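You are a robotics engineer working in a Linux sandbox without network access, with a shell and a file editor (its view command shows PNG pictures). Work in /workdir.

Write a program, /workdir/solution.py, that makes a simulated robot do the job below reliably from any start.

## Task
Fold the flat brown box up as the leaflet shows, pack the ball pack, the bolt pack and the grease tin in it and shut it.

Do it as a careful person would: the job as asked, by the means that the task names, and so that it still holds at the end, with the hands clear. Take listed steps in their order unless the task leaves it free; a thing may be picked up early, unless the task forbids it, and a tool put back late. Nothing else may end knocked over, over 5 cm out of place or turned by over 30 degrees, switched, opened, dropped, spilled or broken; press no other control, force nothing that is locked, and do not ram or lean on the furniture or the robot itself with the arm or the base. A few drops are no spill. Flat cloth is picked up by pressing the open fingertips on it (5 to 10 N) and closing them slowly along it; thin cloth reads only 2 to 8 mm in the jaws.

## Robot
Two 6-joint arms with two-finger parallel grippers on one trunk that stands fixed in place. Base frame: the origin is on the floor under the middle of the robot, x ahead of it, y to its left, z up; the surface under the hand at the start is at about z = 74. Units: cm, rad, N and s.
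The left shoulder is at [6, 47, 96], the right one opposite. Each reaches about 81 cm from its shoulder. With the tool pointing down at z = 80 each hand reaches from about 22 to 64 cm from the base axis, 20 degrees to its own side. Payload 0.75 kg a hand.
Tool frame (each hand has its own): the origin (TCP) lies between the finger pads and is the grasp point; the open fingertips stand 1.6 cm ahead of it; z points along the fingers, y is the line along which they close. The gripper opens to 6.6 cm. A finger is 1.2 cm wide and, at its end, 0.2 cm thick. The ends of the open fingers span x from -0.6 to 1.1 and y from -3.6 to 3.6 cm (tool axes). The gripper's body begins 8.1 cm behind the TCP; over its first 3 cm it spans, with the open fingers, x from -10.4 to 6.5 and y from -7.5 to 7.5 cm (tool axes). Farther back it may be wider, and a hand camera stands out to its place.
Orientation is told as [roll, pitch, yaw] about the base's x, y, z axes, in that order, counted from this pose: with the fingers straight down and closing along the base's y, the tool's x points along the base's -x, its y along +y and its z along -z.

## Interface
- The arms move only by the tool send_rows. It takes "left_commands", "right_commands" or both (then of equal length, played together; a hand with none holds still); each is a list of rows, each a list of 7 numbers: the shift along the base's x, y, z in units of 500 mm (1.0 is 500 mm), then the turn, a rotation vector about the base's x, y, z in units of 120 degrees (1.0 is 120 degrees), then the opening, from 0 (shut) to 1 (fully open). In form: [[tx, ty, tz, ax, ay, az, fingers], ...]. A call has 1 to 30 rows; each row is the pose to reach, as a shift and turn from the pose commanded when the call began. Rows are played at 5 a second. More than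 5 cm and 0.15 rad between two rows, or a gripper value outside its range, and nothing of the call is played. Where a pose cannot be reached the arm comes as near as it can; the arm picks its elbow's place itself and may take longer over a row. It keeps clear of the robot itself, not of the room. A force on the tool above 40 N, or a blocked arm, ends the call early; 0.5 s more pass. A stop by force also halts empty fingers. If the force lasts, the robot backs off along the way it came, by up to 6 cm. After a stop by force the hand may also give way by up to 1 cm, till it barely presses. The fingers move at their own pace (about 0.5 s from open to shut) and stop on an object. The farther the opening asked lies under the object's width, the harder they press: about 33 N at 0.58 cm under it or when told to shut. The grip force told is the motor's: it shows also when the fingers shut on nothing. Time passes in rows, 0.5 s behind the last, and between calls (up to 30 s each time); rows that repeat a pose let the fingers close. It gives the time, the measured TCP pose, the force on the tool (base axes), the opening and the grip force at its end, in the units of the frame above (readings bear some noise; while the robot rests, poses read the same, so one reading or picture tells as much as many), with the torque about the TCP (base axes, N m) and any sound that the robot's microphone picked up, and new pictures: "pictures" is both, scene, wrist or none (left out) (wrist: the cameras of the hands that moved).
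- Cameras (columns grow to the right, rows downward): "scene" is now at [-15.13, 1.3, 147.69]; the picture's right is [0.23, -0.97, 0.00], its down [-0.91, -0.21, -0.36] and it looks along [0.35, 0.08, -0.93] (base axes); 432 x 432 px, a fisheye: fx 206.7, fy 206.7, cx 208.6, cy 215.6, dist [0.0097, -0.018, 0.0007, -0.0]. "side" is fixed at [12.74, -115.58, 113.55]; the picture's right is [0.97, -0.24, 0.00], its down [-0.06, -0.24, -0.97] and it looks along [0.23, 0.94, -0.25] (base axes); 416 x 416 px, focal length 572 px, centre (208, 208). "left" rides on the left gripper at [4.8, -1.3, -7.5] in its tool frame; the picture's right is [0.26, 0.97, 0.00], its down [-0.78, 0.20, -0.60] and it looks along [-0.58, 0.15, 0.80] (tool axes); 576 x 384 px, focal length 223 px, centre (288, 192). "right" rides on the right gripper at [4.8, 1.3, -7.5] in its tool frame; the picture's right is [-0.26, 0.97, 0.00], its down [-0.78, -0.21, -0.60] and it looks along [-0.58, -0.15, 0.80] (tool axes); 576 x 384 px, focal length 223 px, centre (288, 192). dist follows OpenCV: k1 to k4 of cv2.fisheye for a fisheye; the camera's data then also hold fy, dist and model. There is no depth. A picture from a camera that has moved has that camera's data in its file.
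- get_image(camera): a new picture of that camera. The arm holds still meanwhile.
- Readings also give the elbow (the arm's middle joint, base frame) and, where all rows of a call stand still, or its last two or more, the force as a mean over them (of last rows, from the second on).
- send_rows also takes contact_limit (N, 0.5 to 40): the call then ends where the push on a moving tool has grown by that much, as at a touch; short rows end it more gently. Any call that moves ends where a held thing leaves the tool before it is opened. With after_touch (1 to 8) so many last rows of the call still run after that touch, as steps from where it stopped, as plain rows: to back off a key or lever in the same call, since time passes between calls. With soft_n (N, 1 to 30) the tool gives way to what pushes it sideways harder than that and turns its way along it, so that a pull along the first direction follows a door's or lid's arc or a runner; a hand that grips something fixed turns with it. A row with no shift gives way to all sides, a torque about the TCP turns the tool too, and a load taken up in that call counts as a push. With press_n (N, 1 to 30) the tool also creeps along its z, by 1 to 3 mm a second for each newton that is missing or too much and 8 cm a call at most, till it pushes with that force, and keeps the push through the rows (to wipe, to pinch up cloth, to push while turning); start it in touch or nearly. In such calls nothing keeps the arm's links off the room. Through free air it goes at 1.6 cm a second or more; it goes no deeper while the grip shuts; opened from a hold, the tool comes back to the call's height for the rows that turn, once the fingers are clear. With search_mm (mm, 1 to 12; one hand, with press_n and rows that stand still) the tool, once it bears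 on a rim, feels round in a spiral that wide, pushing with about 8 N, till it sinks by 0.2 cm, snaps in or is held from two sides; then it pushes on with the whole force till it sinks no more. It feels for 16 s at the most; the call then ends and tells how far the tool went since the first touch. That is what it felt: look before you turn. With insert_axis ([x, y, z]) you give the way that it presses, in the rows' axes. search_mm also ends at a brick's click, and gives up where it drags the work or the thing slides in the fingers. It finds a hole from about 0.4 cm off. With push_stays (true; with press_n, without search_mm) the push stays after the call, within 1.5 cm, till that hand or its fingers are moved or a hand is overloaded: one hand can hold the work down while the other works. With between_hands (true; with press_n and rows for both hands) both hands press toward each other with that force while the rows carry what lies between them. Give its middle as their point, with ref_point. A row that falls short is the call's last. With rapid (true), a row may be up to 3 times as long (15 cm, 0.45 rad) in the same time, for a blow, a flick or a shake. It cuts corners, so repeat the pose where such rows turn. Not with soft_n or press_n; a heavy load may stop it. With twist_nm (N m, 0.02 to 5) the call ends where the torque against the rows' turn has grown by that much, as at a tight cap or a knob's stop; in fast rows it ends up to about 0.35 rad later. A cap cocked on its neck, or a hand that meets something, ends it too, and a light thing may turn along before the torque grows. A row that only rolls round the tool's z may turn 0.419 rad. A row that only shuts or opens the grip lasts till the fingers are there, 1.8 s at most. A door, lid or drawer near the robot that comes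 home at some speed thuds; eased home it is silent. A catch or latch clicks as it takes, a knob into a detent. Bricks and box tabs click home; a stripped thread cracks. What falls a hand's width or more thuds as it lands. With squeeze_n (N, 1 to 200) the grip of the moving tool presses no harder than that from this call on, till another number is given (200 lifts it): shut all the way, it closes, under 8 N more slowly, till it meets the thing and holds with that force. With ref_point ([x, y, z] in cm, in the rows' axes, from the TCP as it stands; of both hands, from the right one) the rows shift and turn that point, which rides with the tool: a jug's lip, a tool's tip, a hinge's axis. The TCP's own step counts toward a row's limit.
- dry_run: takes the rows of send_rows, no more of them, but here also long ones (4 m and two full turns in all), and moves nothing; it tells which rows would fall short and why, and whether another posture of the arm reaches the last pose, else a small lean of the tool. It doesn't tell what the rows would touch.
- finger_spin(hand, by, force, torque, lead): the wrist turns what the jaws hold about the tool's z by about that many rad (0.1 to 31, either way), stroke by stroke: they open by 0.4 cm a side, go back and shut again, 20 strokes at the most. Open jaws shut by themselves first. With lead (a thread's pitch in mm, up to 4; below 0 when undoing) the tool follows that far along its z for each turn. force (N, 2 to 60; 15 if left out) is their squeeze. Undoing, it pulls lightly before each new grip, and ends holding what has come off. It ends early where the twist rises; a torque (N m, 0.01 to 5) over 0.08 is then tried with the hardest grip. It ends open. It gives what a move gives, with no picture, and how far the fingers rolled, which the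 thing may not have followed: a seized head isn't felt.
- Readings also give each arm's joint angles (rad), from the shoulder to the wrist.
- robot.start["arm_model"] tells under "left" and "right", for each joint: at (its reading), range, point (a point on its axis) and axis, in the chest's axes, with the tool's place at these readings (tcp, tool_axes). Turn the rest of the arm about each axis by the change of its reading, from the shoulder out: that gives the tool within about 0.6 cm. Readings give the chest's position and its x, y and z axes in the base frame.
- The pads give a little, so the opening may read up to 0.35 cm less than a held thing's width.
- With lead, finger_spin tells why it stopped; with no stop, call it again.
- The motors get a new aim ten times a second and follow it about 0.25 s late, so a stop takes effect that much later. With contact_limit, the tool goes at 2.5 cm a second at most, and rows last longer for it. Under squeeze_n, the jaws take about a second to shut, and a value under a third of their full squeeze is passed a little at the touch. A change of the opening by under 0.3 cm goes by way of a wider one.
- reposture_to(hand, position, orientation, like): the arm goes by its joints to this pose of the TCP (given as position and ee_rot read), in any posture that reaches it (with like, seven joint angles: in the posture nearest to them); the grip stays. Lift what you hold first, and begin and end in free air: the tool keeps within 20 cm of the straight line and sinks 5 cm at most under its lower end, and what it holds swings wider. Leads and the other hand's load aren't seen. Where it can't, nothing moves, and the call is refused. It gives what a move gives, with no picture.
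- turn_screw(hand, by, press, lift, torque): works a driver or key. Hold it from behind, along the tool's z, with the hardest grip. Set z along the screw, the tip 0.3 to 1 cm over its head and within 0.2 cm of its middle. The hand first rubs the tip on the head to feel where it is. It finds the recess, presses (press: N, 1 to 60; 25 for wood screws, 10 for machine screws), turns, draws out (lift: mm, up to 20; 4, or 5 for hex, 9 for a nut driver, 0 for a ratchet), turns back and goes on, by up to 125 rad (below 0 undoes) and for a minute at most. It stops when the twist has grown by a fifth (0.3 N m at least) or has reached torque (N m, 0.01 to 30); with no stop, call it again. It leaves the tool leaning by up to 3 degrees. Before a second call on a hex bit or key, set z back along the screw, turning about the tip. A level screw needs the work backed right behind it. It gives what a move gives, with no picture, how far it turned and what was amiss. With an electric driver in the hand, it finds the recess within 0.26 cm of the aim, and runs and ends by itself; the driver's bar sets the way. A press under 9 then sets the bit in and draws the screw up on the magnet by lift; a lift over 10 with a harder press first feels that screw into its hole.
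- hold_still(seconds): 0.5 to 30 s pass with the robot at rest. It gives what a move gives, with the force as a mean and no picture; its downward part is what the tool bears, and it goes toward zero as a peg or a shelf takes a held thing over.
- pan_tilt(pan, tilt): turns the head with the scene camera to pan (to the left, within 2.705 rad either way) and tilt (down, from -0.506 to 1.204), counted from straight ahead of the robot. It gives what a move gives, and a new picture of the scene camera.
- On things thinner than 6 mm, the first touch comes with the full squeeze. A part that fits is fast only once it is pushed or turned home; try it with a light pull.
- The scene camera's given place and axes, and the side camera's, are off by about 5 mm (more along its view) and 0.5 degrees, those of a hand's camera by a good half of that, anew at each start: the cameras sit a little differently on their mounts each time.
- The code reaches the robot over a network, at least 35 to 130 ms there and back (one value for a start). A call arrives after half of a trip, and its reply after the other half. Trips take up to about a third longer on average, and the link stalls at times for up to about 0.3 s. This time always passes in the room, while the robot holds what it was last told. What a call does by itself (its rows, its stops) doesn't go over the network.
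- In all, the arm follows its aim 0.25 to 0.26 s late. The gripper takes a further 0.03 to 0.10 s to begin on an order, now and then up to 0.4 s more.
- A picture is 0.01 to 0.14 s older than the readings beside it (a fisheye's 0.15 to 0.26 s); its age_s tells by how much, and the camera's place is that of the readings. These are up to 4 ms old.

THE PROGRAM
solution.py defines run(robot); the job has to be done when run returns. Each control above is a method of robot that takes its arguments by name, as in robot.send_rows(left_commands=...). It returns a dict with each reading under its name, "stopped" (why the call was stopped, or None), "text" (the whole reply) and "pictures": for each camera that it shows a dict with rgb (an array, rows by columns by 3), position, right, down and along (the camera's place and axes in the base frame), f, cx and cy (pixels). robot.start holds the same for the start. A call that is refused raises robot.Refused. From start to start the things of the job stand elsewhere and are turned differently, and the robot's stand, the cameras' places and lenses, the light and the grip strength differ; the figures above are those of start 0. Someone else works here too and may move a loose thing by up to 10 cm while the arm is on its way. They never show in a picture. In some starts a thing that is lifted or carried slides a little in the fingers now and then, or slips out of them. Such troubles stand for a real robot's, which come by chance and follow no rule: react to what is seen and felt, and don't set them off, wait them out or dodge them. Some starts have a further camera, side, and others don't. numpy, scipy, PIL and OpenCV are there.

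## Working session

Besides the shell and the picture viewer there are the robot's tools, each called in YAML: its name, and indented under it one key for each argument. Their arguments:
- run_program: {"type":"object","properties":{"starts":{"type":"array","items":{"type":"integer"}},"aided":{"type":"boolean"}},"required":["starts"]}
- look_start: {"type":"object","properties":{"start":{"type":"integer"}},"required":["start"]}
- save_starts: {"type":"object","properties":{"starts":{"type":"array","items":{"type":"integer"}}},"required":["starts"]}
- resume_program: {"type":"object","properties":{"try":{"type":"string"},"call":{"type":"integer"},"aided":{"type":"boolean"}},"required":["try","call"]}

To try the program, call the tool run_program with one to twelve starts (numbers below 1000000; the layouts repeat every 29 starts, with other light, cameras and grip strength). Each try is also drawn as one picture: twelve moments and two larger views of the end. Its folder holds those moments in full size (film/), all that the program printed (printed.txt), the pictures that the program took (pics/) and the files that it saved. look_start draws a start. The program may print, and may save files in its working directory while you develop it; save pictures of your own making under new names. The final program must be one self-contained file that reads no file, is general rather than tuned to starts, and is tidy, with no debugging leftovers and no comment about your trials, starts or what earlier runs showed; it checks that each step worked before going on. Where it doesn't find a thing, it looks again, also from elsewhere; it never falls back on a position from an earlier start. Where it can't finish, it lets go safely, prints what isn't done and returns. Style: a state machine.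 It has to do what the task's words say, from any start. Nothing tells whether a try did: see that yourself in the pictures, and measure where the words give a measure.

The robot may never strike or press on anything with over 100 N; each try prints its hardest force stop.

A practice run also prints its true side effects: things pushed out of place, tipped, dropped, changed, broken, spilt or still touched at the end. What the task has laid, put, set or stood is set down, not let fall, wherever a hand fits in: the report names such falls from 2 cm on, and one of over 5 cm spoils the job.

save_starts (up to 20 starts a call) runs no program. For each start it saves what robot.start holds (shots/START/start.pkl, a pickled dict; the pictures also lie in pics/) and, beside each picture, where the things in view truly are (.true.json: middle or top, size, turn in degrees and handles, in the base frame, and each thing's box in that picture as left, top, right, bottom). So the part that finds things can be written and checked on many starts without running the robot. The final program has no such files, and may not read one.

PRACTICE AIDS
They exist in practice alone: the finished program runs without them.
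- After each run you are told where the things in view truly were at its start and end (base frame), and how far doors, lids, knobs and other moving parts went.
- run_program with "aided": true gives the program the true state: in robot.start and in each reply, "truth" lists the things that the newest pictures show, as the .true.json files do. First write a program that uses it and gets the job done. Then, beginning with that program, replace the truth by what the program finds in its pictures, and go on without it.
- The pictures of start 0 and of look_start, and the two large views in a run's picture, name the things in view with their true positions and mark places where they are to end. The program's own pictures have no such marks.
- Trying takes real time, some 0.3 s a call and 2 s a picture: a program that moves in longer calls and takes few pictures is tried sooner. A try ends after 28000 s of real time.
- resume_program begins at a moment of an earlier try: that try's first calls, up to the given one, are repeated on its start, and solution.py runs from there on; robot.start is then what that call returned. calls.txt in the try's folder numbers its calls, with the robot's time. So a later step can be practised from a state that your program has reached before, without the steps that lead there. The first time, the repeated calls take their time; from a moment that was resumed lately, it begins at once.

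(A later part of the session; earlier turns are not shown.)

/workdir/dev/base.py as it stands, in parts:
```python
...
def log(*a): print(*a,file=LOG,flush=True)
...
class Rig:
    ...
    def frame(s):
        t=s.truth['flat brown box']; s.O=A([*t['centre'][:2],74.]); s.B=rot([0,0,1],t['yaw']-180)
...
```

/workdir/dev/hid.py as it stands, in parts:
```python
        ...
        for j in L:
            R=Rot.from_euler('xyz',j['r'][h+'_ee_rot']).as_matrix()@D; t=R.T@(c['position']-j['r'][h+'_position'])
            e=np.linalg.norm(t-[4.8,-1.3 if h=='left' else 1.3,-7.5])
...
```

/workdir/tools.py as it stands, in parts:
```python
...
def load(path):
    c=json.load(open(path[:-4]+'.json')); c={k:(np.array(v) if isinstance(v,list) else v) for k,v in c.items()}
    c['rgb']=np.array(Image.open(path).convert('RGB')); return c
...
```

View /workdir/v/o.png

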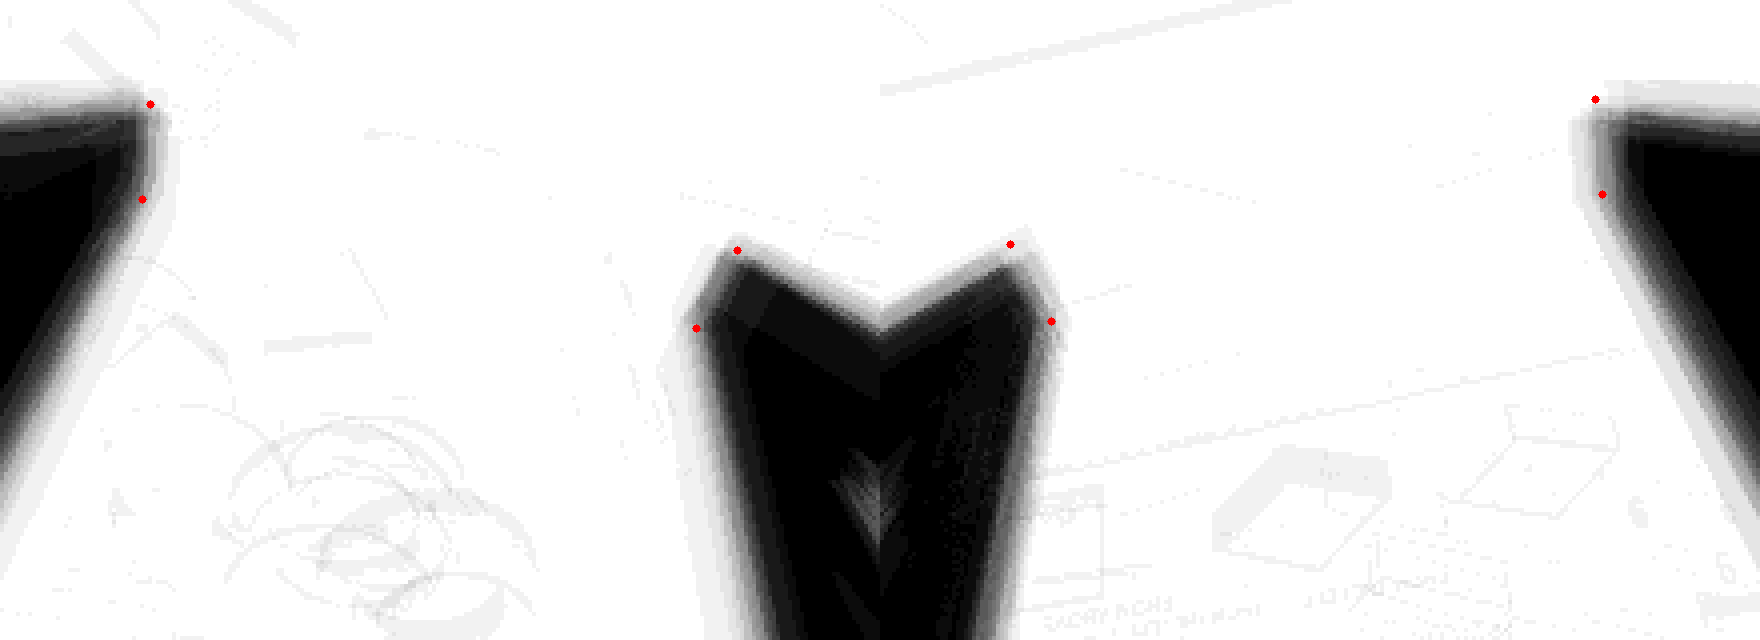

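```bash
cd /workdir; mkdir -p src; cat > src/a_geom.py <<'E'
import cv2
import numpy as np
from scipy.ndimage import map_coordinates
from scipy.spatial.transform import Rotation

TABLE = 74.0
HANDS = ("left", "right")
X, Y, Z = np.eye(3)


# ---------------------------------------------------------------- geometry (cm)

def vec(*values):
    return np.array(values, float)


def unit(v):
    return v / np.maximum(np.linalg.norm(v, axis=-1, keepdims=True), 1e-9)


def spin(axis, angle):
    """Rotation matrix about a unit axis, in radians."""
    x, y, z = axis
    k = np.array([[0, -z, y], [z, 0, -x], [-y, x, 0]], float)
    return np.eye(3) + np.sin(angle) * k + (1 - np.cos(angle)) * k @ k


def turn(axis, degrees):
    return spin(axis, np.radians(degrees))


def rotvec(matrix):
    return Rotation.from_matrix(matrix).as_rotvec()


def matrix(vector):
    return Rotation.from_rotvec(vector).as_matrix()


def polar(radius, degrees):
    return radius * np.cos(np.radians(degrees)), radius * np.sin(np.radians(degrees))


# ---------------------------------------------------------------- the blank
# Box frame: origin on the table under the middle of the box floor, y toward the
# front wall, x toward the far side wall. Outlines run anticlockwise on the flat blank.

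CARD = 0.28
SIDE_X, SIDE_Y, END_Y, WALL = 8.65, 7.8, 8.15, 5.3
LID_X, LID_Y, FLAP_Y, INNER_END = 8.17, -13.45, -28.75, 19.2


def mirror_x(outline):
    return [(-x, y) for x, y in reversed(outline)]


def mirror_y(outline):
    return [(x, -y) for x, y in reversed(outline)]


def symmetric(half):
    return half + mirror_x(half)


SIDE = [(SIDE_X, -SIDE_Y), (13.95, -SIDE_Y), (13.95, SIDE_Y), (SIDE_X, SIDE_Y)]
EAR = [(8.95, SIDE_Y), (13.75, SIDE_Y), (13.75, 11.9), (12.75, 13.75), (8.95, 13.75)]
WING = [(LID_X, -27.8), (12.45, -26.3), (12.45, -19.2), (11.6, -16.9), (10.35, -15.2), (9.2, -14.25), (LID_X, -14.0)]
PANELS = {  # name: parent, a point on the crease, the crease's axis, outline
    "floor": (None, (0, 0), X, symmetric([(SIDE_X, -END_Y), (SIDE_X, END_Y)])),
    "far side": ("floor", (SIDE_X, 0), -Y, SIDE),
    "near side": ("floor", (-SIDE_X, 0), Y, mirror_x(SIDE)),
    "far front ear": ("far side", (0, SIDE_Y), X, EAR),
    "near front ear": ("near side", (0, SIDE_Y), X, mirror_x(EAR)),
    "far back ear": ("far side", (0, -SIDE_Y), -X, mirror_y(EAR)),
    "near back ear": ("near side", (0, -SIDE_Y), -X, mirror_x(mirror_y(EAR))),
    "front wall": ("floor", (0, END_Y), X, symmetric([(SIDE_X, END_Y), (SIDE_X, 13.45)])),
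    "wall top": ("front wall", (0, 13.45), X, symmetric([(8.3, 13.45), (8.3, 14.15)])),
    "inner wall": ("wall top", (0, 14.15), X, symmetric([(8.22, 14.15), (8.22, INNER_END)])),
    "back wall": ("floor", (0, -END_Y), -X, symmetric([(SIDE_X, LID_Y), (SIDE_X, -END_Y)])),
    "lid": ("back wall", (0, LID_Y), -X, symmetric([(LID_X, FLAP_Y), (LID_X, LID_Y)])),
    "far wing": ("lid", (LID_X, 0), -Y, WING),
    "near wing": ("lid", (-LID_X, 0), Y, mirror_x(WING)),
    "flap": ("lid", (0, FLAP_Y), -X, symmetric([(6.5, -33.05), (7.6, FLAP_Y)])),
}
NAMES = list(PANELS)
CREASES = NAMES[1:]
OUTLINES = [np.array([(x, y, 0) for x, y in PANELS[name][3]], float) for name in NAMES]


def carries(crease, panel):
    """Whether the panel moves when that crease is folded."""
    return panel is not None and (panel == crease or carries(crease, PANELS[panel][0]))


def edge_samples(spacing=0.5):
    """Points along all panel edges: the point, its outward normal and its panel's number."""
    found = []
    for number, outline in enumerate(OUTLINES):
        for a, b in zip(outline, np.roll(outline, -1, 0)):
            count = int(np.linalg.norm(b - a) / spacing)
            found += [(a + (b - a) * (k + 0.5) / count, np.cross(unit(b - a), Z), number) for k in range(count)]
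    return [np.array(column) for column in zip(*found)]


EDGE_POINTS, EDGE_NORMALS, EDGE_PANELS = edge_samples()
CARRIES = np.array([[carries(crease, panel) for crease in CREASES] for panel in NAMES])


def panel_poses(place, angles):
    """Rotations and shifts that take the flat panels to the base frame."""
    rotations, shifts = [spin(Z, place[2])], [vec(place[0], place[1], TABLE + CARD / 2)]
    for name, angle in zip(CREASES, angles):
        parent, point, axis, _ = PANELS[name]
        k, fold, point = NAMES.index(parent), spin(axis, angle), vec(*point, 0)
        rotations.append(rotations[k] @ fold)
        shifts.append(shifts[k] + rotations[k] @ (point - fold @ point))
    return np.array(rotations), np.array(shifts)


def first_card(poses, eye, targets):
    """How far each ray from the eye goes till it meets card; 1 is the way to its target."""
    nearest = np.full(len(targets), np.inf)
    for rotation, shift, outline in zip(*poses, OUTLINES):
        start, rays = (eye - shift) @ rotation, (targets - eye) @ rotation
        way = -start[2] / np.where(np.abs(rays[:, 2]) < 1e-9, 1e-9, rays[:, 2])
        offset = (start + way[:, None] * rays)[:, None] - outline
        sides = np.roll(outline, -1, 0) - outline
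        inside = (sides[:, 0] * offset[..., 1] >= sides[:, 1] * offset[..., 0]).all(1)
        nearest = np.where(inside & (way > 0), np.minimum(nearest, way), nearest)
    return nearest


E
cat > src/b_arm.py <<'E'
# ---------------------------------------------------------------- the arms

UPPER_ARM, FOREARM, HAND = vec(6, 0, 30), vec(0, 0, 30), vec(0, 0, 20)
TOOL_DOWN = np.diag([-1.0, 1.0, -1.0])
TIP = vec(0.38, 0, 1.55)  # between the fingertips, tool frame
OPEN = 6.6
FRICTION_LAG = vec(0.0048, 0.0095, 0.0072, 0.0015, 0.0015, 0.003)  # rad
SAG = vec(0, 0.005, 0.001, 0, 0.004, 0)  # rad per N m of the hand's weight
STIFFNESS = vec(80, 250, 200, 25, 120, 25)  # N m per rad


class Goal:
    """Where a hand's fingertips are to be, how wide, and the force they are to exert."""

    def __init__(self, tip, rotation, width, push=(0, 0, 0)):
        self.tip, self.rotation, self.width, self.push = vec(*tip), rotation, width, vec(*push)

    def toward(self, other, part):
        rotation = matrix(part * rotvec(other.rotation @ self.rotation.T)) @ self.rotation
        return Goal(self.tip + part * (other.tip - self.tip), rotation,
                    self.width + part * (other.width - self.width), self.push + part * (other.push - self.push))


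class Arm:
    """Turns goals into rows, making up for the joints' offsets, friction, sag and softness."""

    def __init__(self, name, reading):
        self.name = name
        self.side = 1 if name == "left" else -1
        self.offsets, self.stretch = np.zeros(6), np.zeros(3)
        self.read(reading)
        self.restart()

    def forward(self, q):
        """TCP, tool axes, Jacobian and joint places."""
        roll = -self.side * Z
        point, rotation, axes, points = vec(6, 47 * self.side, 96), np.eye(3), [], []
        for axis, angle, link in zip((roll, Y, Y, roll, Y, roll), q, (0 * Z, UPPER_ARM, FOREARM, 0 * Z, 0 * Z, HAND)):
            axes.append(rotation @ axis)
            points.append(point)
            rotation = rotation @ spin(axis, angle)
            point = point + rotation @ link
        axes, points = np.array(axes), np.array(points)
        return point, rotation, np.vstack([np.cross(axes, point - points).T, axes.T]), points

    def inverse(self, point, rotation, q):
        scale = vec(1, 1, 1, 20, 20, 20)
        for _ in range(25):
            at, axes, jacobian, _ = self.forward(q)
            error = scale * np.r_[point - at, rotvec(rotation @ axes.T)]
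            if np.linalg.norm(error) < 0.003:
                break
            jacobian = scale[:, None] * jacobian
            step = np.linalg.solve(jacobian.T @ jacobian + 0.5 * np.eye(6), jacobian.T @ error)
            q = q + step * min(1, 0.3 / max(np.abs(step).max(), 1e-9))
            q[2] = max(q[2], 0.3)
        return q

    def read(self, reading):
        self.position = vec(*reading[self.name + "_position"])
        self.axes = Rotation.from_euler("xyz", reading[self.name + "_ee_rot"]).as_matrix() @ TOOL_DOWN
        self.width = reading[self.name + "_grip_width"]
        self.force = vec(*reading[self.name + "_ft_force"])
        self.q = self.inverse(self.position, self.axes, np.delete(reading[self.name + "_joint angles"], 2))

    def restart(self):
        """Takes the command to be where the arm stands."""
        self.command = (self.position, self.axes)
        self.wanted, self.lead, self.bias = self.q, np.zeros(6), np.zeros(6)
        self.goal = Goal(*self.true_tip(), min(self.width, OPEN))
        self.bias = -self.forward(self.q)[2] @ self.give(self.q, vec(0, 0, 0))[0]

    def true_tip(self):
        point, rotation = self.forward(self.q + self.offsets)[:2]
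        return point + rotation @ (self.stretch + TIP), rotation

    def give(self, q, push):
        """How far the joints sink under the hand's weight, and yield to a push of the fingertips."""
        _, rotation, jacobian, _ = self.forward(q)

        def torque(lever, force):
            return jacobian.T @ np.r_[force, np.cross(rotation @ lever, force)] / 100

        return SAG * torque(-12 * Z, -9 * Z), -torque(TIP, push) / STIFFNESS

    def rows(self, goals):
        """The rows for these goals, from the present command."""
        origin, axes = self.command
        rows = []
        for goal in goals:
            true = self.inverse(goal.tip - goal.rotation @ (self.stretch + TIP), goal.rotation, self.wanted + self.offsets)
            q = true - self.offsets
            self.lead = np.clip(self.lead + 2.5 * (q - self.wanted), -FRICTION_LAG, FRICTION_LAG)
            self.wanted, self.goal = q, goal
            point, rotation, jacobian, _ = self.forward(q)
            twist = jacobian @ (self.lead - sum(self.give(q, goal.push))) - self.bias
            self.command = (point + twist[:3], matrix(twist[3:]) @ rotation)
            shift, swing = self.command[0] - origin, rotvec(self.command[1] @ axes.T)
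            rows.append([float(v) for v in (*shift / 50, *swing / np.radians(120), np.clip(goal.width / OPEN, 0, 1))])
        return rows

    def learn(self, gain=0.8):
        """After a move through free air: takes up what is left between the wanted and the read pose."""
        point, rotation = self.forward(self.wanted)[:2]
        self.bias = self.bias + gain * np.r_[self.position - point, rotvec(self.axes @ rotation.T)]

    def spheres(self):
        """Balls that cover the arm, as rows of x, y, z and radius."""
        point, rotation, _, joints = self.forward(self.q + self.offsets)
        chain = [(joints[1], joints[2], 5.0), (joints[2], joints[4], 4.5), (joints[4], point - 10 * rotation[:, 2], 4.5)]
        balls = [(*(a + (b - a) * t), radius) for a, b, radius in chain for t in np.linspace(0, 1, 8)]
        half = self.width / 2
        parts = [(0, y, -8.5, 3.2) for y in (-6, -3, 0, 3, 6)] + [(-8.5, 0, -12, 3.8), (-5, 0, -13, 2.5), (5, 0, -8, 2.5)]
        parts += [(0.2, s * (half + out), z, radius) for s in (-1, 1)
                  for out, z, radius in ((0.2, 0.8, 1.1), (0.6, -0.8, 1.7), (1.1, -2.6, 2.4), (1.5, -4.8, 3.2))]
        return np.array(balls + [(*(point + rotation @ (self.stretch + part[:3])), part[3]) for part in np.array(parts)])


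E
cat > src/c_track.py <<'E'
# ---------------------------------------------------------------- seeing the box

class Camera:
    """A picture with its camera's place."""

    def __init__(self, picture):
        self.picture = picture
        self.eye = vec(*picture["position"])
        self.axes = np.column_stack([picture[key] for key in ("right", "down", "along")])
        self.f = picture["f"]

    def move(self, pivot, rotation, shift):
        self.eye, self.axes = pivot + rotation @ (self.eye - pivot) + shift, rotation @ self.axes

    def project(self, points):
        """Pixel columns and rows, counted from the middle of the first pixel."""
        local, p = (points - self.eye) @ self.axes, self.picture
        if p.get("model") == "fisheye":
            radius = np.maximum(np.hypot(local[..., 0], local[..., 1]), 1e-9)
            angle = np.arctan2(radius, local[..., 2])
            scale = angle * np.polyval([*p["dist"][::-1], 1], angle ** 2) / radius
        else:
            scale = 1 / np.maximum(local[..., 2], 0.05)
        return local[..., :2] * scale[..., None] * (p["f"], p.get("fy", p["f"])) + (p["cx"] - 0.5, p["cy"] - 0.5)

    def plan_view(self, xs, ys, height):
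        """The picture as it would look from above on a level plane; rows go with x, columns with y."""
        points = np.stack(np.broadcast_arrays(xs[:, None], ys[None], height), -1)
        pixels = self.project(points).astype(np.float32)
        return cv2.remap(self.picture["rgb"], pixels[..., 0], pixels[..., 1], cv2.INTER_LINEAR)


def brownness(rgb):
    rgb = rgb.astype(np.float32) + 10
    return np.log(rgb[..., 0] / rgb[..., 2])


class View:
    """A picture's feature maps, with the state of the arms when it was taken."""

    def __init__(self, name, picture, arms):
        self.name, self.picture = name, picture
        smooth = cv2.GaussianBlur(picture["rgb"].astype(np.float32), (0, 0), 0.6)
        self.brown, self.light = brownness(smooth), np.log(smooth.mean(2) + 10)
        self.covered = np.zeros(self.brown.shape, np.uint8)
        self.blockers = np.vstack([arm.spheres() for hand, arm in arms.items() if hand != name])
        if name in arms:
            arm = self.arm = arms[name]
            self.q, self.width = arm.q, arm.width
            self.cover_fingers()

    def cover_fingers(self):
        camera = Camera(self.picture)
        point, rotation = self.arm.forward(self.q)[:2]
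        for s in (-1, 1):
            corners = vec(*[(x, s * (self.width / 2 + y), z) for x, y, z in FINGER])
            hull = cv2.convexHull(np.clip(camera.project(point + corners @ rotation.T), -3000, 3000).astype(np.int32))
            cv2.fillConvexPoly(self.covered, hull, 1)
        self.covered = cv2.dilate(self.covered, np.ones((15, 15), np.uint8))

    def profiles(self, image, pixels, normals, offsets, order=1, outside=np.nan):
        at = pixels[:, None] + offsets[None, :, None] * normals[:, None]
        return map_coordinates(image, [at[..., 1], at[..., 0]], order=order, cval=outside)

    def steps(self, image, pixels, normals, reach):
        """How much the image falls across each normal, at offsets within the reach; NaN where it is covered."""
        offsets = np.arange(-reach - 1.5, reach + 1.6, 0.5)
        values = self.profiles(image, pixels, normals, offsets)
        values[self.profiles(self.covered, pixels, normals, offsets, 0, 1) > 0] = np.nan
        return values[:, :-6] - values[:, 6:], offsets[3:-3]


FINGER = [(x, y, z) for z, xs, ys in ((1.55, (-0.15, 0.9), (0, 0.15)), (-3.0, (-2.2, 2.2), (0.3, 2.35)),
                                      (-4.7, (-2.9, 2.9), (0.4, 2.7))) for x in xs for y in ys]
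FINGER_EDGES = [((0.88, 0, 1.55), (-0.12, 0, 1.55)), ((-0.12, 0, 1.55), (-0.77, 0.1, 0.05)),
                ((0.88, 0.1, 1.55), (1.18, 0.83, 0.05))]


def peaks(strength, offsets):
    """The place and height of each profile's highest peak."""
    strength = np.nan_to_num(strength)
    best, height = strength.argmax(1), strength.max(1)
    near = np.abs(np.arange(len(offsets)) - best[:, None]) < 5
    weight = np.clip(strength - 0.5 * height[:, None], 0, None) * near
    inside = (best > 0) & (best < len(offsets) - 1)
    return (weight * offsets).sum(1) / np.maximum(weight.sum(1), 1e-9), height * inside


class Tracker:
    """Kalman filter over the box's place and creases and the errors of the arms and cameras."""

    PLACE, ANGLES, SCENE, JITTER = slice(0, 3), slice(3, 17), slice(17, 23), slice(47, 53)
    JOINTS = {"left": slice(23, 29), "right": slice(35, 41)}
    STRETCH = {"left": slice(29, 32), "right": slice(41, 44)}
    MOUNT = {"left": slice(32, 35), "right": slice(44, 47)}

    def __init__(self, arms):
        self.arms = arms
        self.x = np.zeros(53)
        arm = [0.02, 0.015, 0.015, 0.05, 0.04, 0.04] + [0.15, 0.15, 0.4] + [0.3] * 3
        self.cov = np.diag(np.square([2, 2, 0.1] + [0.002] * 14 + [0.5] * 3 + [0.01] * 3 + 2 * arm + [0.1] * 6))

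    @property
    def origin(self):
        return vec(self.x[0], self.x[1], TABLE)

    @property
    def axes(self):
        return spin(Z, self.x[2])

    def angle(self, crease):
        return np.degrees(self.x[3 + CREASES.index(crease)])

    def poses(self):
        return panel_poses(self.x[self.PLACE], self.x[self.ANGLES])

    def reset(self, index, value, spread):
        self.x[index] = value
        self.cov[index, :] = self.cov[:, index] = 0
        self.cov[index, index] = spread ** 2

    def expect(self, crease, degrees, spread):
        self.reset(3 + CREASES.index(crease), np.radians(degrees), np.radians(spread))

    def loosen(self, shift, degrees):
        """The box may have moved by about that much."""
        self.cov[self.PLACE, self.PLACE] += np.diag(np.square([shift, shift, np.radians(degrees)]))

    def camera(self, view):
        """The view's camera at its true place, and the twist (about the origin) that each state gives it."""
        camera, x = Camera(view.picture), self.x
        twists = np.zeros((len(x), 6))

        def free(part, pivot):
            camera.move(pivot, matrix(x[part][3:]), x[part][:3])
            twists[part] = np.block([[np.eye(3), np.zeros((3, 3))], [np.cross(pivot, np.eye(3)), np.eye(3)]])

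        if view.name == "scene":
            free(self.SCENE, camera.eye)
            return camera, twists
        hand = view.name
        read, read_axes = view.arm.forward(view.q)[:2]
        true, axes, jacobian, joints = view.arm.forward(view.q + x[self.JOINTS[hand]])
        camera.move(read, axes @ read_axes.T, true - read + axes @ (x[self.STRETCH[hand]] + x[self.MOUNT[hand]]))
        twists[self.JOINTS[hand]] = np.c_[np.cross(joints, jacobian[3:].T), jacobian[3:].T]
        twists[self.STRETCH[hand], :3] = twists[self.MOUNT[hand], :3] = axes.T
        free(self.JITTER, true)
        return camera, twists

    def edges(self, view, camera, poses):
        """The card's edges that the camera can see: points, panels, pixels, outward normals, and whether card lies behind."""
        rotations, shifts = poses[0][EDGE_PANELS], poses[1][EDGE_PANELS]
        points = np.einsum("nij,nj->ni", rotations, EDGE_POINTS) + shifts
        outward, face = np.einsum("nij,nj->ni", rotations, EDGE_NORMALS), rotations[:, :, 2]
        distance = np.linalg.norm(points - camera.eye, axis=1, keepdims=True)
        sight = (points - camera.eye) / distance
        across = unit(np.cross(np.cross(face, outward), sight))
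        across *= np.sign((across * outward).sum(1, keepdims=True))
        seen = np.abs((face * sight).sum(1)) > 0.12
        seen &= first_card(poses, camera.eye, points - 0.05 * outward) > 1 - 0.5 / distance[:, 0]
        points = points + face * np.sign((across * face).sum(1, keepdims=True)) * CARD / 2
        beyond = first_card(poses, camera.eye, points + across * np.maximum(3 * distance / camera.f, 0.3))
        seen &= beyond > 1 + 1.0 / distance[:, 0]
        balls = view.blockers[:, :3] - camera.eye
        along = np.clip(sight @ balls.T, 0, distance)
        seen &= ((balls ** 2).sum(1) - 2 * along * (sight @ balls.T) + along ** 2 > view.blockers[:, 3] ** 2).all(1)
        pixels = camera.project(points)
        seen &= ((pixels > 2) & (pixels < vec(*view.brown.shape[::-1]) - 3)).all(1)
        tangent = camera.project(points + 0.05 * np.cross(face, outward)) - pixels
        normals = unit(tangent[:, ::-1] * (1, -1))
        normals *= np.sign((normals * (camera.project(points + 0.05 * across) - pixels)).sum(1, keepdims=True))
        return points[seen], EDGE_PANELS[seen], pixels[seen], normals[seen], np.isfinite(beyond[seen])

    def sensitivity(self, camera, twists, poses, points, panels, normals):
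        """Pixels that each edge point moves along its normal, per unit of each state."""
        pixels = camera.project(points)
        slope = np.stack([((camera.project(points + 0.01 * e) - pixels) * normals).sum(1) / 0.01 for e in np.eye(3)], 1)
        twists = -twists
        twists[0, :3], twists[1, :3], twists[2] = X, Y, np.r_[np.cross(self.origin, Z), Z]
        for k, name in enumerate(CREASES, 1):
            axis, point = poses[0][k] @ PANELS[name][2], poses[0][k] @ vec(*PANELS[name][1], 0) + poses[1][k]
            twists[2 + k] = np.r_[np.cross(point, axis), axis]
        rates = np.c_[slope, np.cross(points, slope)] @ twists.T
        rates[:, self.ANGLES] *= CARRIES[panels]
        return rates, np.linalg.norm(slope, axis=1)

    def update(self, view):
        """Fits the model to the card's outline. Returns the share of the expected outline that was found, and its count."""
        for k, spread in zip(range(47, 53), [0.1] * 3 + [0.005] * 3):
            self.reset(k, 0, spread)
        prior, precision = self.x.copy(), np.linalg.inv(self.cov)
        cov, share, count = self.cov, 0.0, 0
        for shrink in (1, 0.7, 0.45, 0.3, 0.18, 0.1, 0, 0):
            (camera, twists), poses = self.camera(view), self.poses()
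            points, panels, pixels, normals, on_card = self.edges(view, camera, poses)
            points, panels, pixels, normals = (a[~on_card] for a in (points, panels, pixels, normals))
            if len(points) < 10:
                break
            rates, scale = self.sensitivity(camera, twists, poses, points, panels, normals)
            reach = np.clip(3 * shrink * np.sqrt(((rates @ self.cov) * rates).sum(1)), 2 + 0.2 * scale, 45)
            steps, offsets = view.steps(view.brown, pixels, normals, np.ceil(reach.max()))
            shown = np.isfinite(steps[:, len(offsets) // 2])
            miss, height = peaks(steps * np.clip(1.5 - np.abs(offsets) / reach[:, None], 0, 1), offsets)
            found = shown & (height > 0.12)
            noise = np.hypot(0.5, 0.12 * scale)
            tolerance = np.maximum(noise, reach / 4)
            state = self.x
            for _ in range(5):
                residual = miss - rates @ (state - self.x)
                weight = found / (1 + (residual / tolerance) ** 2) ** 2 / (2 * np.hypot(noise, shrink * reach / 4)) ** 2
                cov = np.linalg.inv(precision + rates.T @ (weight[:, None] * rates))
                state = prior + cov @ rates.T @ (weight * (miss + rates @ (self.x - prior)))
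            self.x = state
            count = int((found & (np.abs(residual) < 2 * noise)).sum())
            share = count / max(shown.sum(), 1)
        if share < 0.5 or count < 20:
            self.x = prior
        else:
            self.cov = (cov + cov.T) / 2
        for hand, arm in self.arms.items():
            arm.offsets, arm.stretch = self.x[self.JOINTS[hand]].copy(), self.x[self.STRETCH[hand]].copy()
        return share, count

    def find_mount(self, view):
        """Finds how a hand's camera sits on its mount from where the open fingertips show."""
        point, rotation = view.arm.forward(view.q)[:2]
        ends = vec(*[[(x, s * (view.width / 2 + y), z) for x, y, z in edge] for s in (-1, 1) for edge in FINGER_EDGES])
        parts = np.linspace(0.2, 0.8, 7)[:, None, None]
        points = (ends[:, 0] + parts * (ends[:, 1] - ends[:, 0])).reshape(-1, 3)
        tangents = np.tile(ends[:, 1] - ends[:, 0], (len(parts), 1))
        middles = np.c_[np.full(len(points), 0.3), np.sign(points[:, 1]) * (view.width / 2 + 0.4), np.zeros(len(points))]
        camera, shift = Camera(view.picture), np.zeros(3)

        def pixels(local):
            return camera.project(point + (local - shift) @ rotation.T)

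        for reach in (14, 8, 4, 3):
            at = pixels(points)
            normals = unit((pixels(points + 0.05 * tangents) - at)[:, ::-1] * (1, -1))
            normals *= np.sign((normals * (at - pixels(middles))).sum(1, keepdims=True))
            offsets = np.arange(-reach - 1, reach + 1.1, 0.5)
            values = np.exp(view.profiles(view.light, at, normals, offsets))
            miss, height = peaks(values[:, 4:] - values[:, :-4], offsets[2:-2])
            rates = np.stack([((pixels(points - 0.01 * e) - at) * normals).sum(1) / 0.01 for e in np.eye(3)], 1)
            step = np.zeros(3)
            for _ in range(5):
                weight = (height > 15) / (1 + ((miss - rates @ step) / (reach / 3)) ** 2)
                step = np.linalg.solve(rates.T @ (weight[:, None] * rates) + 10 * np.eye(3), rates.T @ (weight * miss) - 10 * shift)
            shift = shift + step
        self.debug = miss - rates @ step
        if np.mean((height > 15) & (np.abs(miss) < 1.5)) < 0.6:
            return False
        for k, value in enumerate(shift):
            self.reset(self.MOUNT[view.name].start + k, value, 0.05)
        return True

    def find_blank(self, view):
        """Searches the table for the flat blank. Returns how well it matches, from 0 to 1."""
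        cell, span = 0.5, 36
        xs, ys = np.arange(25 - span, 60 + span, cell), np.arange(-35 - span, 20 + span, cell)
        plan = self.camera(view)[0].plan_view(xs, ys, TABLE + CARD)
        brown = brownness(plan)
        table = (xs[:, None] > 25) & (xs[:, None] < 65) & (np.abs(ys + 10) < 40) & (plan.max(2) > 70)
        low, high = np.percentile(brown[table], (25, 88))
        evidence = np.clip((brown - (low + high) / 2) / (high - low + 1e-6) * 4, -1, 1) * (plan.max(2) > 70) * (xs[:, None] > 23)
        best = (-1, None)
        for yaw in np.radians(np.arange(-180, 180, 4)):
            shape = np.zeros((int(2 * span / cell) + 1,) * 2, np.float32)
            for outline in OUTLINES:
                corners = ((outline @ spin(Z, yaw).T)[:, 1::-1] + span) / cell
                cv2.fillConvexPoly(shape, np.round(corners).astype(np.int32), 1)
            shape = 2 * shape - cv2.dilate(shape, np.ones((9, 9), np.uint8))
            _, score, _, (column, row) = cv2.minMaxLoc(cv2.matchTemplate(evidence.astype(np.float32), shape, cv2.TM_CCORR))
            score /= np.abs(shape).sum()
            if score > best[0]:
                best = (score, (xs[row] + span, ys[column] + span, yaw))
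        self.x[self.PLACE] = best[1]
        self.loosen(1.0, 3)
        return best[0]


E
cat > dev/t1.py <<'E'
import sys,pickle,time,glob,json
exec(open('/workdir/src/a_geom.py').read()+open('/workdir/src/b_arm.py').read()+open('/workdir/src/c_track.py').read())
np.set_printoptions(precision=2,suppress=True,linewidth=170)
res={'left':[],'right':[]}; M={'left':[],'right':[]}
for i in range(20):
    s=pickle.load(open(f'/workdir/shots/{i}/start.pkl','rb')); arms={h:Arm(h,s) for h in HANDS}; tr=Tracker(arms)
    t=[t for t in json.load(open(f'/workdir/shots/{i}/pics/000_scene.true.json'))['things'] if t['name']=='flat brown box'][0]
    t0=time.time(); v=View('scene',s['pictures']['scene'],arms); sc=tr.find_blank(v); u=tr.update(v); o=f"{i} {sc:.2f} {u[0]:.2f} {u[1]} {tr.x[:2]-t['centre'][:2]} {(np.degrees(tr.x[2])-t['yaw'])%360-180:.1f}"
    for h in HANDS:
        v=View(h,s['pictures'][h],arms); ok=tr.find_mount(v); res[h].append(tr.debug); M[h].append(tr.x[tr.MOUNT[h]].copy()); u=tr.update(v)
        o+=f" | {ok} {tr.x[tr.MOUNT[h]]} {u[0]:.2f} {u[1]}"
    print(o,f'{time.time()-t0:.1f}s')
for h in HANDS: print(np.median(res[h],0).reshape(7,6).T, np.mean(M[h],0),np.std(M[h],0))
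E
python3 dev/t1.py
```

```text
0 0.81 0.76 237 [ 0.29 -0.59] 0.7 | True [ 0.07 -0.11 -0.05] 1.00 34 | True [ 0.11 -0.05  0.14] 0.99 155 0.9s
1 0.85 0.80 242 [ 0.56 -0.4 ] 0.2 | True [ 0.12 -0.   -0.27] 0.97 57 | True [-0.06 -0.12  0.34] 0.95 225 0.8s
2 0.80 0.98 242 [-0.02  0.38] -0.8 | True [-0.28 -0.01 -0.21] 0.93 40 | True [-0.06  0.05 -0.04] 0.98 207 0.9s
3 0.83 0.88 245 [ 0.27 -0.37] -0.3 | True [-0.01 -0.07  0.16] 1.00 43 | True [ 0.13  0.3  -0.18] 0.99 238 1.0s
4 0.87 0.97 304 [-0.73  0.63] -0.1 | True [ 0.09  0.01 -0.29] 0.79 37 | True [ 0.05 -0.02  0.2 ] 0.97 185 0.8s
5 0.90 0.97 303 [-0.24  0.17] -0.5 | True [-0.39 -0.13  0.39] 0.97 36 | True [-0.02  0.07  0.31] 0.98 160 0.9s
6 0.81 0.77 241 [-0.2   0.25] 0.3 | True [ 0.2   0.03 -0.35] 1.00 36 | True [ 0.04 -0.23  0.01] 0.99 157 0.8s
7 0.89 0.88 247 [-0.09  0.85] -0.8 | True [0.41 0.39 0.31] 1.00 31 | True [-0.13 -0.18 -0.39] 0.98 216 0.8s
8 0.83 0.97 306 [-0.12  0.56] 0.2 | True [ 0.14  0.18 -0.45] 0.97 37 | True [ 0.37 -0.09 -0.06] 0.98 148 1.0s
9 0.73 0.81 206 [-0.29 -0.12] 0.1 | True [ 0.05 -0.29 -0.24] 0.86 24 | True [ 0.27 -0.01 -0.19] 0.98 221 0.9s
10 0.88 0.92 288 [-1.24  0.03] 0.4 | True [ 0.   -0.52  0.31] 1.00 49 | True [-0.07 -0.15  0.33] 0.95 218 0.8s
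11 0.92 0.98 296 [0.37 0.64] -0.4 | True [-0.01 -0.01  0.01] 0.93 37 | True [-0.15  0.15  0.16] 0.99 216 0.8s
12 0.77 0.98 237 [0.17 0.84] 0.0 | True [-0.01 -0.25  0.  ] 1.00 31 | True [ 0.35  0.27 -0.59] 0.98 200 0.8s
13 0.86 0.91 232 [-0.65  0.4 ] 0.0 | True [-0.08 -0.16 -0.57] 0.92 23 | True [-0.13  0.22  0.22] 0.97 170 0.8s
14 0.84 0.81 254 [0.21 0.08] 0.1 | True [-0.2  -0.07 -0.07] 0.98 51 | True [-0.    0.12  0.12] 0.99 166 0.8s
15 0.79 0.81 252 [-0.48  0.92] -0.2 | True [ 0.27 -0.04 -0.54] 1.00 40 | True [ 0.18  0.06 -0.25] 0.98 220 0.8s
16 0.86 0.90 286 [-0.02  0.72] -0.2 | True [-0.15  0.18  0.04] 1.00 29 | True [0.01 0.06 0.72] 0.98 241 0.9s
17 0.92 0.94 295 [-2.44 -1.22] -0.5 | True [ 0.44  0.1  -0.6 ] 0.43 15 | True [-0.2  -0.18  0.09] 0.93 185 0.8s
18 0.87 0.97 258 [-0.    0.14] 0.3 | True [ 0.06 -0.06 -0.36] 0.97 39 | True [ 0.02 -0.39  0.18] 0.98 207 0.8s
19 0.85 0.92 288 [0.35 0.6 ] 0.3 | True [ 0.29 -0.07 -0.84] 0.98 54 | True [ 0.36 -0.17  0.09] 0.97 188 0.8s
[[ 0.29  0.32  0.33  0.34  0.4   0.47  0.42]
 [-0.02 -0.27 -0.47 -0.73 -0.96 -1.1  -1.3 ]
 [ 0.14 -0.02  0.   -0.05 -0.1  -0.1  -0.28]
 [ 0.35  0.34  0.34  0.31  0.33  0.27  0.28]
 [-0.18 -0.41 -0.65 -0.84 -1.12 -1.36 -1.56]
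 [-0.22 -0.32 -0.27 -0.25 -0.31 -0.3  -0.31]] [ 0.05 -0.05 -0.18] [0.21 0.18 0.33]
[[ 0.28  0.28  0.27  0.25  0.25  0.27  0.3 ]
 [-0.14 -0.36 -0.67 -0.84 -1.13 -1.34 -1.62]
 [-0.23 -0.34 -0.35 -0.33 -0.38 -0.49 -0.44]
 [ 0.26  0.34  0.38  0.39  0.44  0.44  0.43]
 [-0.05 -0.25 -0.48 -0.74 -0.87 -1.13 -1.33]
 [ 0.21  0.1   0.1  -0.06 -0.15 -0.17 -0.22]] [ 0.05 -0.01  0.06] [0.17 0.17 0.28]
```

```bash
cd /workdir && ls && wc -l src/* dev/* && cat src/a_geom.py
```

```text
dev
pics
runs
sheet.py
shots
solution.py
src
start0
tools.py
v
  132 src/a_geom.py
  118 src/b_arm.py
  281 src/c_track.py
   96 dev/base.py
   32 dev/box.py
   21 dev/e1.py
   14 dev/e2.py
   16 dev/e3.py
   16 dev/e4.py
   60 dev/flatfit.py
   36 dev/hid.py
   29 dev/kin.py
   12 dev/mk.py
   13 dev/t1.py
  876 total
import cv2
import numpy as np
from scipy.ndimage import map_coordinates
from scipy.spatial.transform import Rotation

TABLE = 74.0
HANDS = ("left", "right")
X, Y, Z = np.eye(3)


# ---------------------------------------------------------------- geometry (cm)

def vec(*values):
    return np.array(values, float)


def unit(v):
    return v / np.maximum(np.linalg.norm(v, axis=-1, keepdims=True), 1e-9)


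def spin(axis, angle):
    """Rotation matrix about a unit axis, in radians."""
    x, y, z = axis
    k = np.array([[0, -z, y], [z, 0, -x], [-y, x, 0]], float)
    return np.eye(3) + np.sin(angle) * k + (1 - np.cos(angle)) * k @ k


def turn(axis, degrees):
    return spin(axis, np.radians(degrees))


def rotvec(matrix):
    return Rotation.from_matrix(matrix).as_rotvec()


def matrix(vector):
    return Rotation.from_rotvec(vector).as_matrix()


def polar(radius, degrees):
    return radius * np.cos(np.radians(degrees)), radius * np.sin(np.radians(degrees))


# ---------------------------------------------------------------- the blank
# Box frame: origin on the table under the middle of the box floor, y toward the
# front wall, x toward the far side wall. Outlines run anticlockwise on the flat blank.

CARD = 0.28
SIDE_X, SIDE_Y, END_Y, WALL = 8.65, 7.8, 8.15, 5.3
LID_X, LID_Y, FLAP_Y, INNER_END = 8.17, -13.45, -28.75, 19.2


def mirror_x(outline):
    return [(-x, y) for x, y in reversed(outline)]


def mirror_y(outline):
    return [(x, -y) for x, y in reversed(outline)]


def symmetric(half):
    return half + mirror_x(half)


SIDE = [(SIDE_X, -SIDE_Y), (13.95, -SIDE_Y), (13.95, SIDE_Y), (SIDE_X, SIDE_Y)]
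EAR = [(8.95, SIDE_Y), (13.75, SIDE_Y), (13.75, 11.9), (12.75, 13.75), (8.95, 13.75)]
WING = [(LID_X, -27.8), (12.45, -26.3), (12.45, -19.2), (11.6, -16.9), (10.35, -15.2), (9.2, -14.25), (LID_X, -14.0)]
PANELS = {  # name: parent, a point on the crease, the crease's axis, outline
    "floor": (None, (0, 0), X, symmetric([(SIDE_X, -END_Y), (SIDE_X, END_Y)])),
    "far side": ("floor", (SIDE_X, 0), -Y, SIDE),
    "near side": ("floor", (-SIDE_X, 0), Y, mirror_x(SIDE)),
    "far front ear": ("far side", (0, SIDE_Y), X, EAR),
    "near front ear": ("near side", (0, SIDE_Y), X, mirror_x(EAR)),
    "far back ear": ("far side", (0, -SIDE_Y), -X, mirror_y(EAR)),
    "near back ear": ("near side", (0, -SIDE_Y), -X, mirror_x(mirror_y(EAR))),
    "front wall": ("floor", (0, END_Y), X, symmetric([(SIDE_X, END_Y), (SIDE_X, 13.45)])),
    "wall top": ("front wall", (0, 13.45), X, symmetric([(8.3, 13.45), (8.3, 14.15)])),
    "inner wall": ("wall top", (0, 14.15), X, symmetric([(8.22, 14.15), (8.22, INNER_END)])),
    "back wall": ("floor", (0, -END_Y), -X, symmetric([(SIDE_X, LID_Y), (SIDE_X, -END_Y)])),
    "lid": ("back wall", (0, LID_Y), -X, symmetric([(LID_X, FLAP_Y), (LID_X, LID_Y)])),
    "far wing": ("lid", (LID_X, 0), -Y, WING),
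    "near wing": ("lid", (-LID_X, 0), Y, mirror_x(WING)),
    "flap": ("lid", (0, FLAP_Y), -X, symmetric([(6.5, -33.05), (7.6, FLAP_Y)])),
}
NAMES = list(PANELS)
CREASES = NAMES[1:]
OUTLINES = [np.array([(x, y, 0) for x, y in PANELS[name][3]], float) for name in NAMES]


def carries(crease, panel):
    """Whether the panel moves when that crease is folded."""
    return panel is not None and (panel == crease or carries(crease, PANELS[panel][0]))


def edge_samples(spacing=0.5):
    """Points along all panel edges: the point, its outward normal and its panel's number."""
    found = []
    for number, outline in enumerate(OUTLINES):
        for a, b in zip(outline, np.roll(outline, -1, 0)):
            count = int(np.linalg.norm(b - a) / spacing)
            found += [(a + (b - a) * (k + 0.5) / count, np.cross(unit(b - a), Z), number) for k in range(count)]
    return [np.array(column) for column in zip(*found)]


EDGE_POINTS, EDGE_NORMALS, EDGE_PANELS = edge_samples()
CARRIES = np.array([[carries(crease, panel) for crease in CREASES] for panel in NAMES])


def panel_poses(place, angles):
    """Rotations and shifts that take the flat panels to the base frame."""
    rotations, shifts = [spin(Z, place[2])], [vec(place[0], place[1], TABLE + CARD / 2)]
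    for name, angle in zip(CREASES, angles):
        parent, point, axis, _ = PANELS[name]
        k, fold, point = NAMES.index(parent), spin(axis, angle), vec(*point, 0)
        rotations.append(rotations[k] @ fold)
        shifts.append(shifts[k] + rotations[k] @ (point - fold @ point))
    return np.array(rotations), np.array(shifts)


def first_card(poses, eye, targets):
    """How far each ray from the eye goes till it meets card; 1 is the way to its target."""
    nearest = np.full(len(targets), np.inf)
    for rotation, shift, outline in zip(*poses, OUTLINES):
        start, rays = (eye - shift) @ rotation, (targets - eye) @ rotation
        way = -start[2] / np.where(np.abs(rays[:, 2]) < 1e-9, 1e-9, rays[:, 2])
        offset = (start + way[:, None] * rays)[:, None] - outline
        sides = np.roll(outline, -1, 0) - outline
        inside = (sides[:, 0] * offset[..., 1] >= sides[:, 1] * offset[..., 0]).all(1)
        nearest = np.where(inside & (way > 0), np.minimum(nearest, way), nearest)
    return nearest
```

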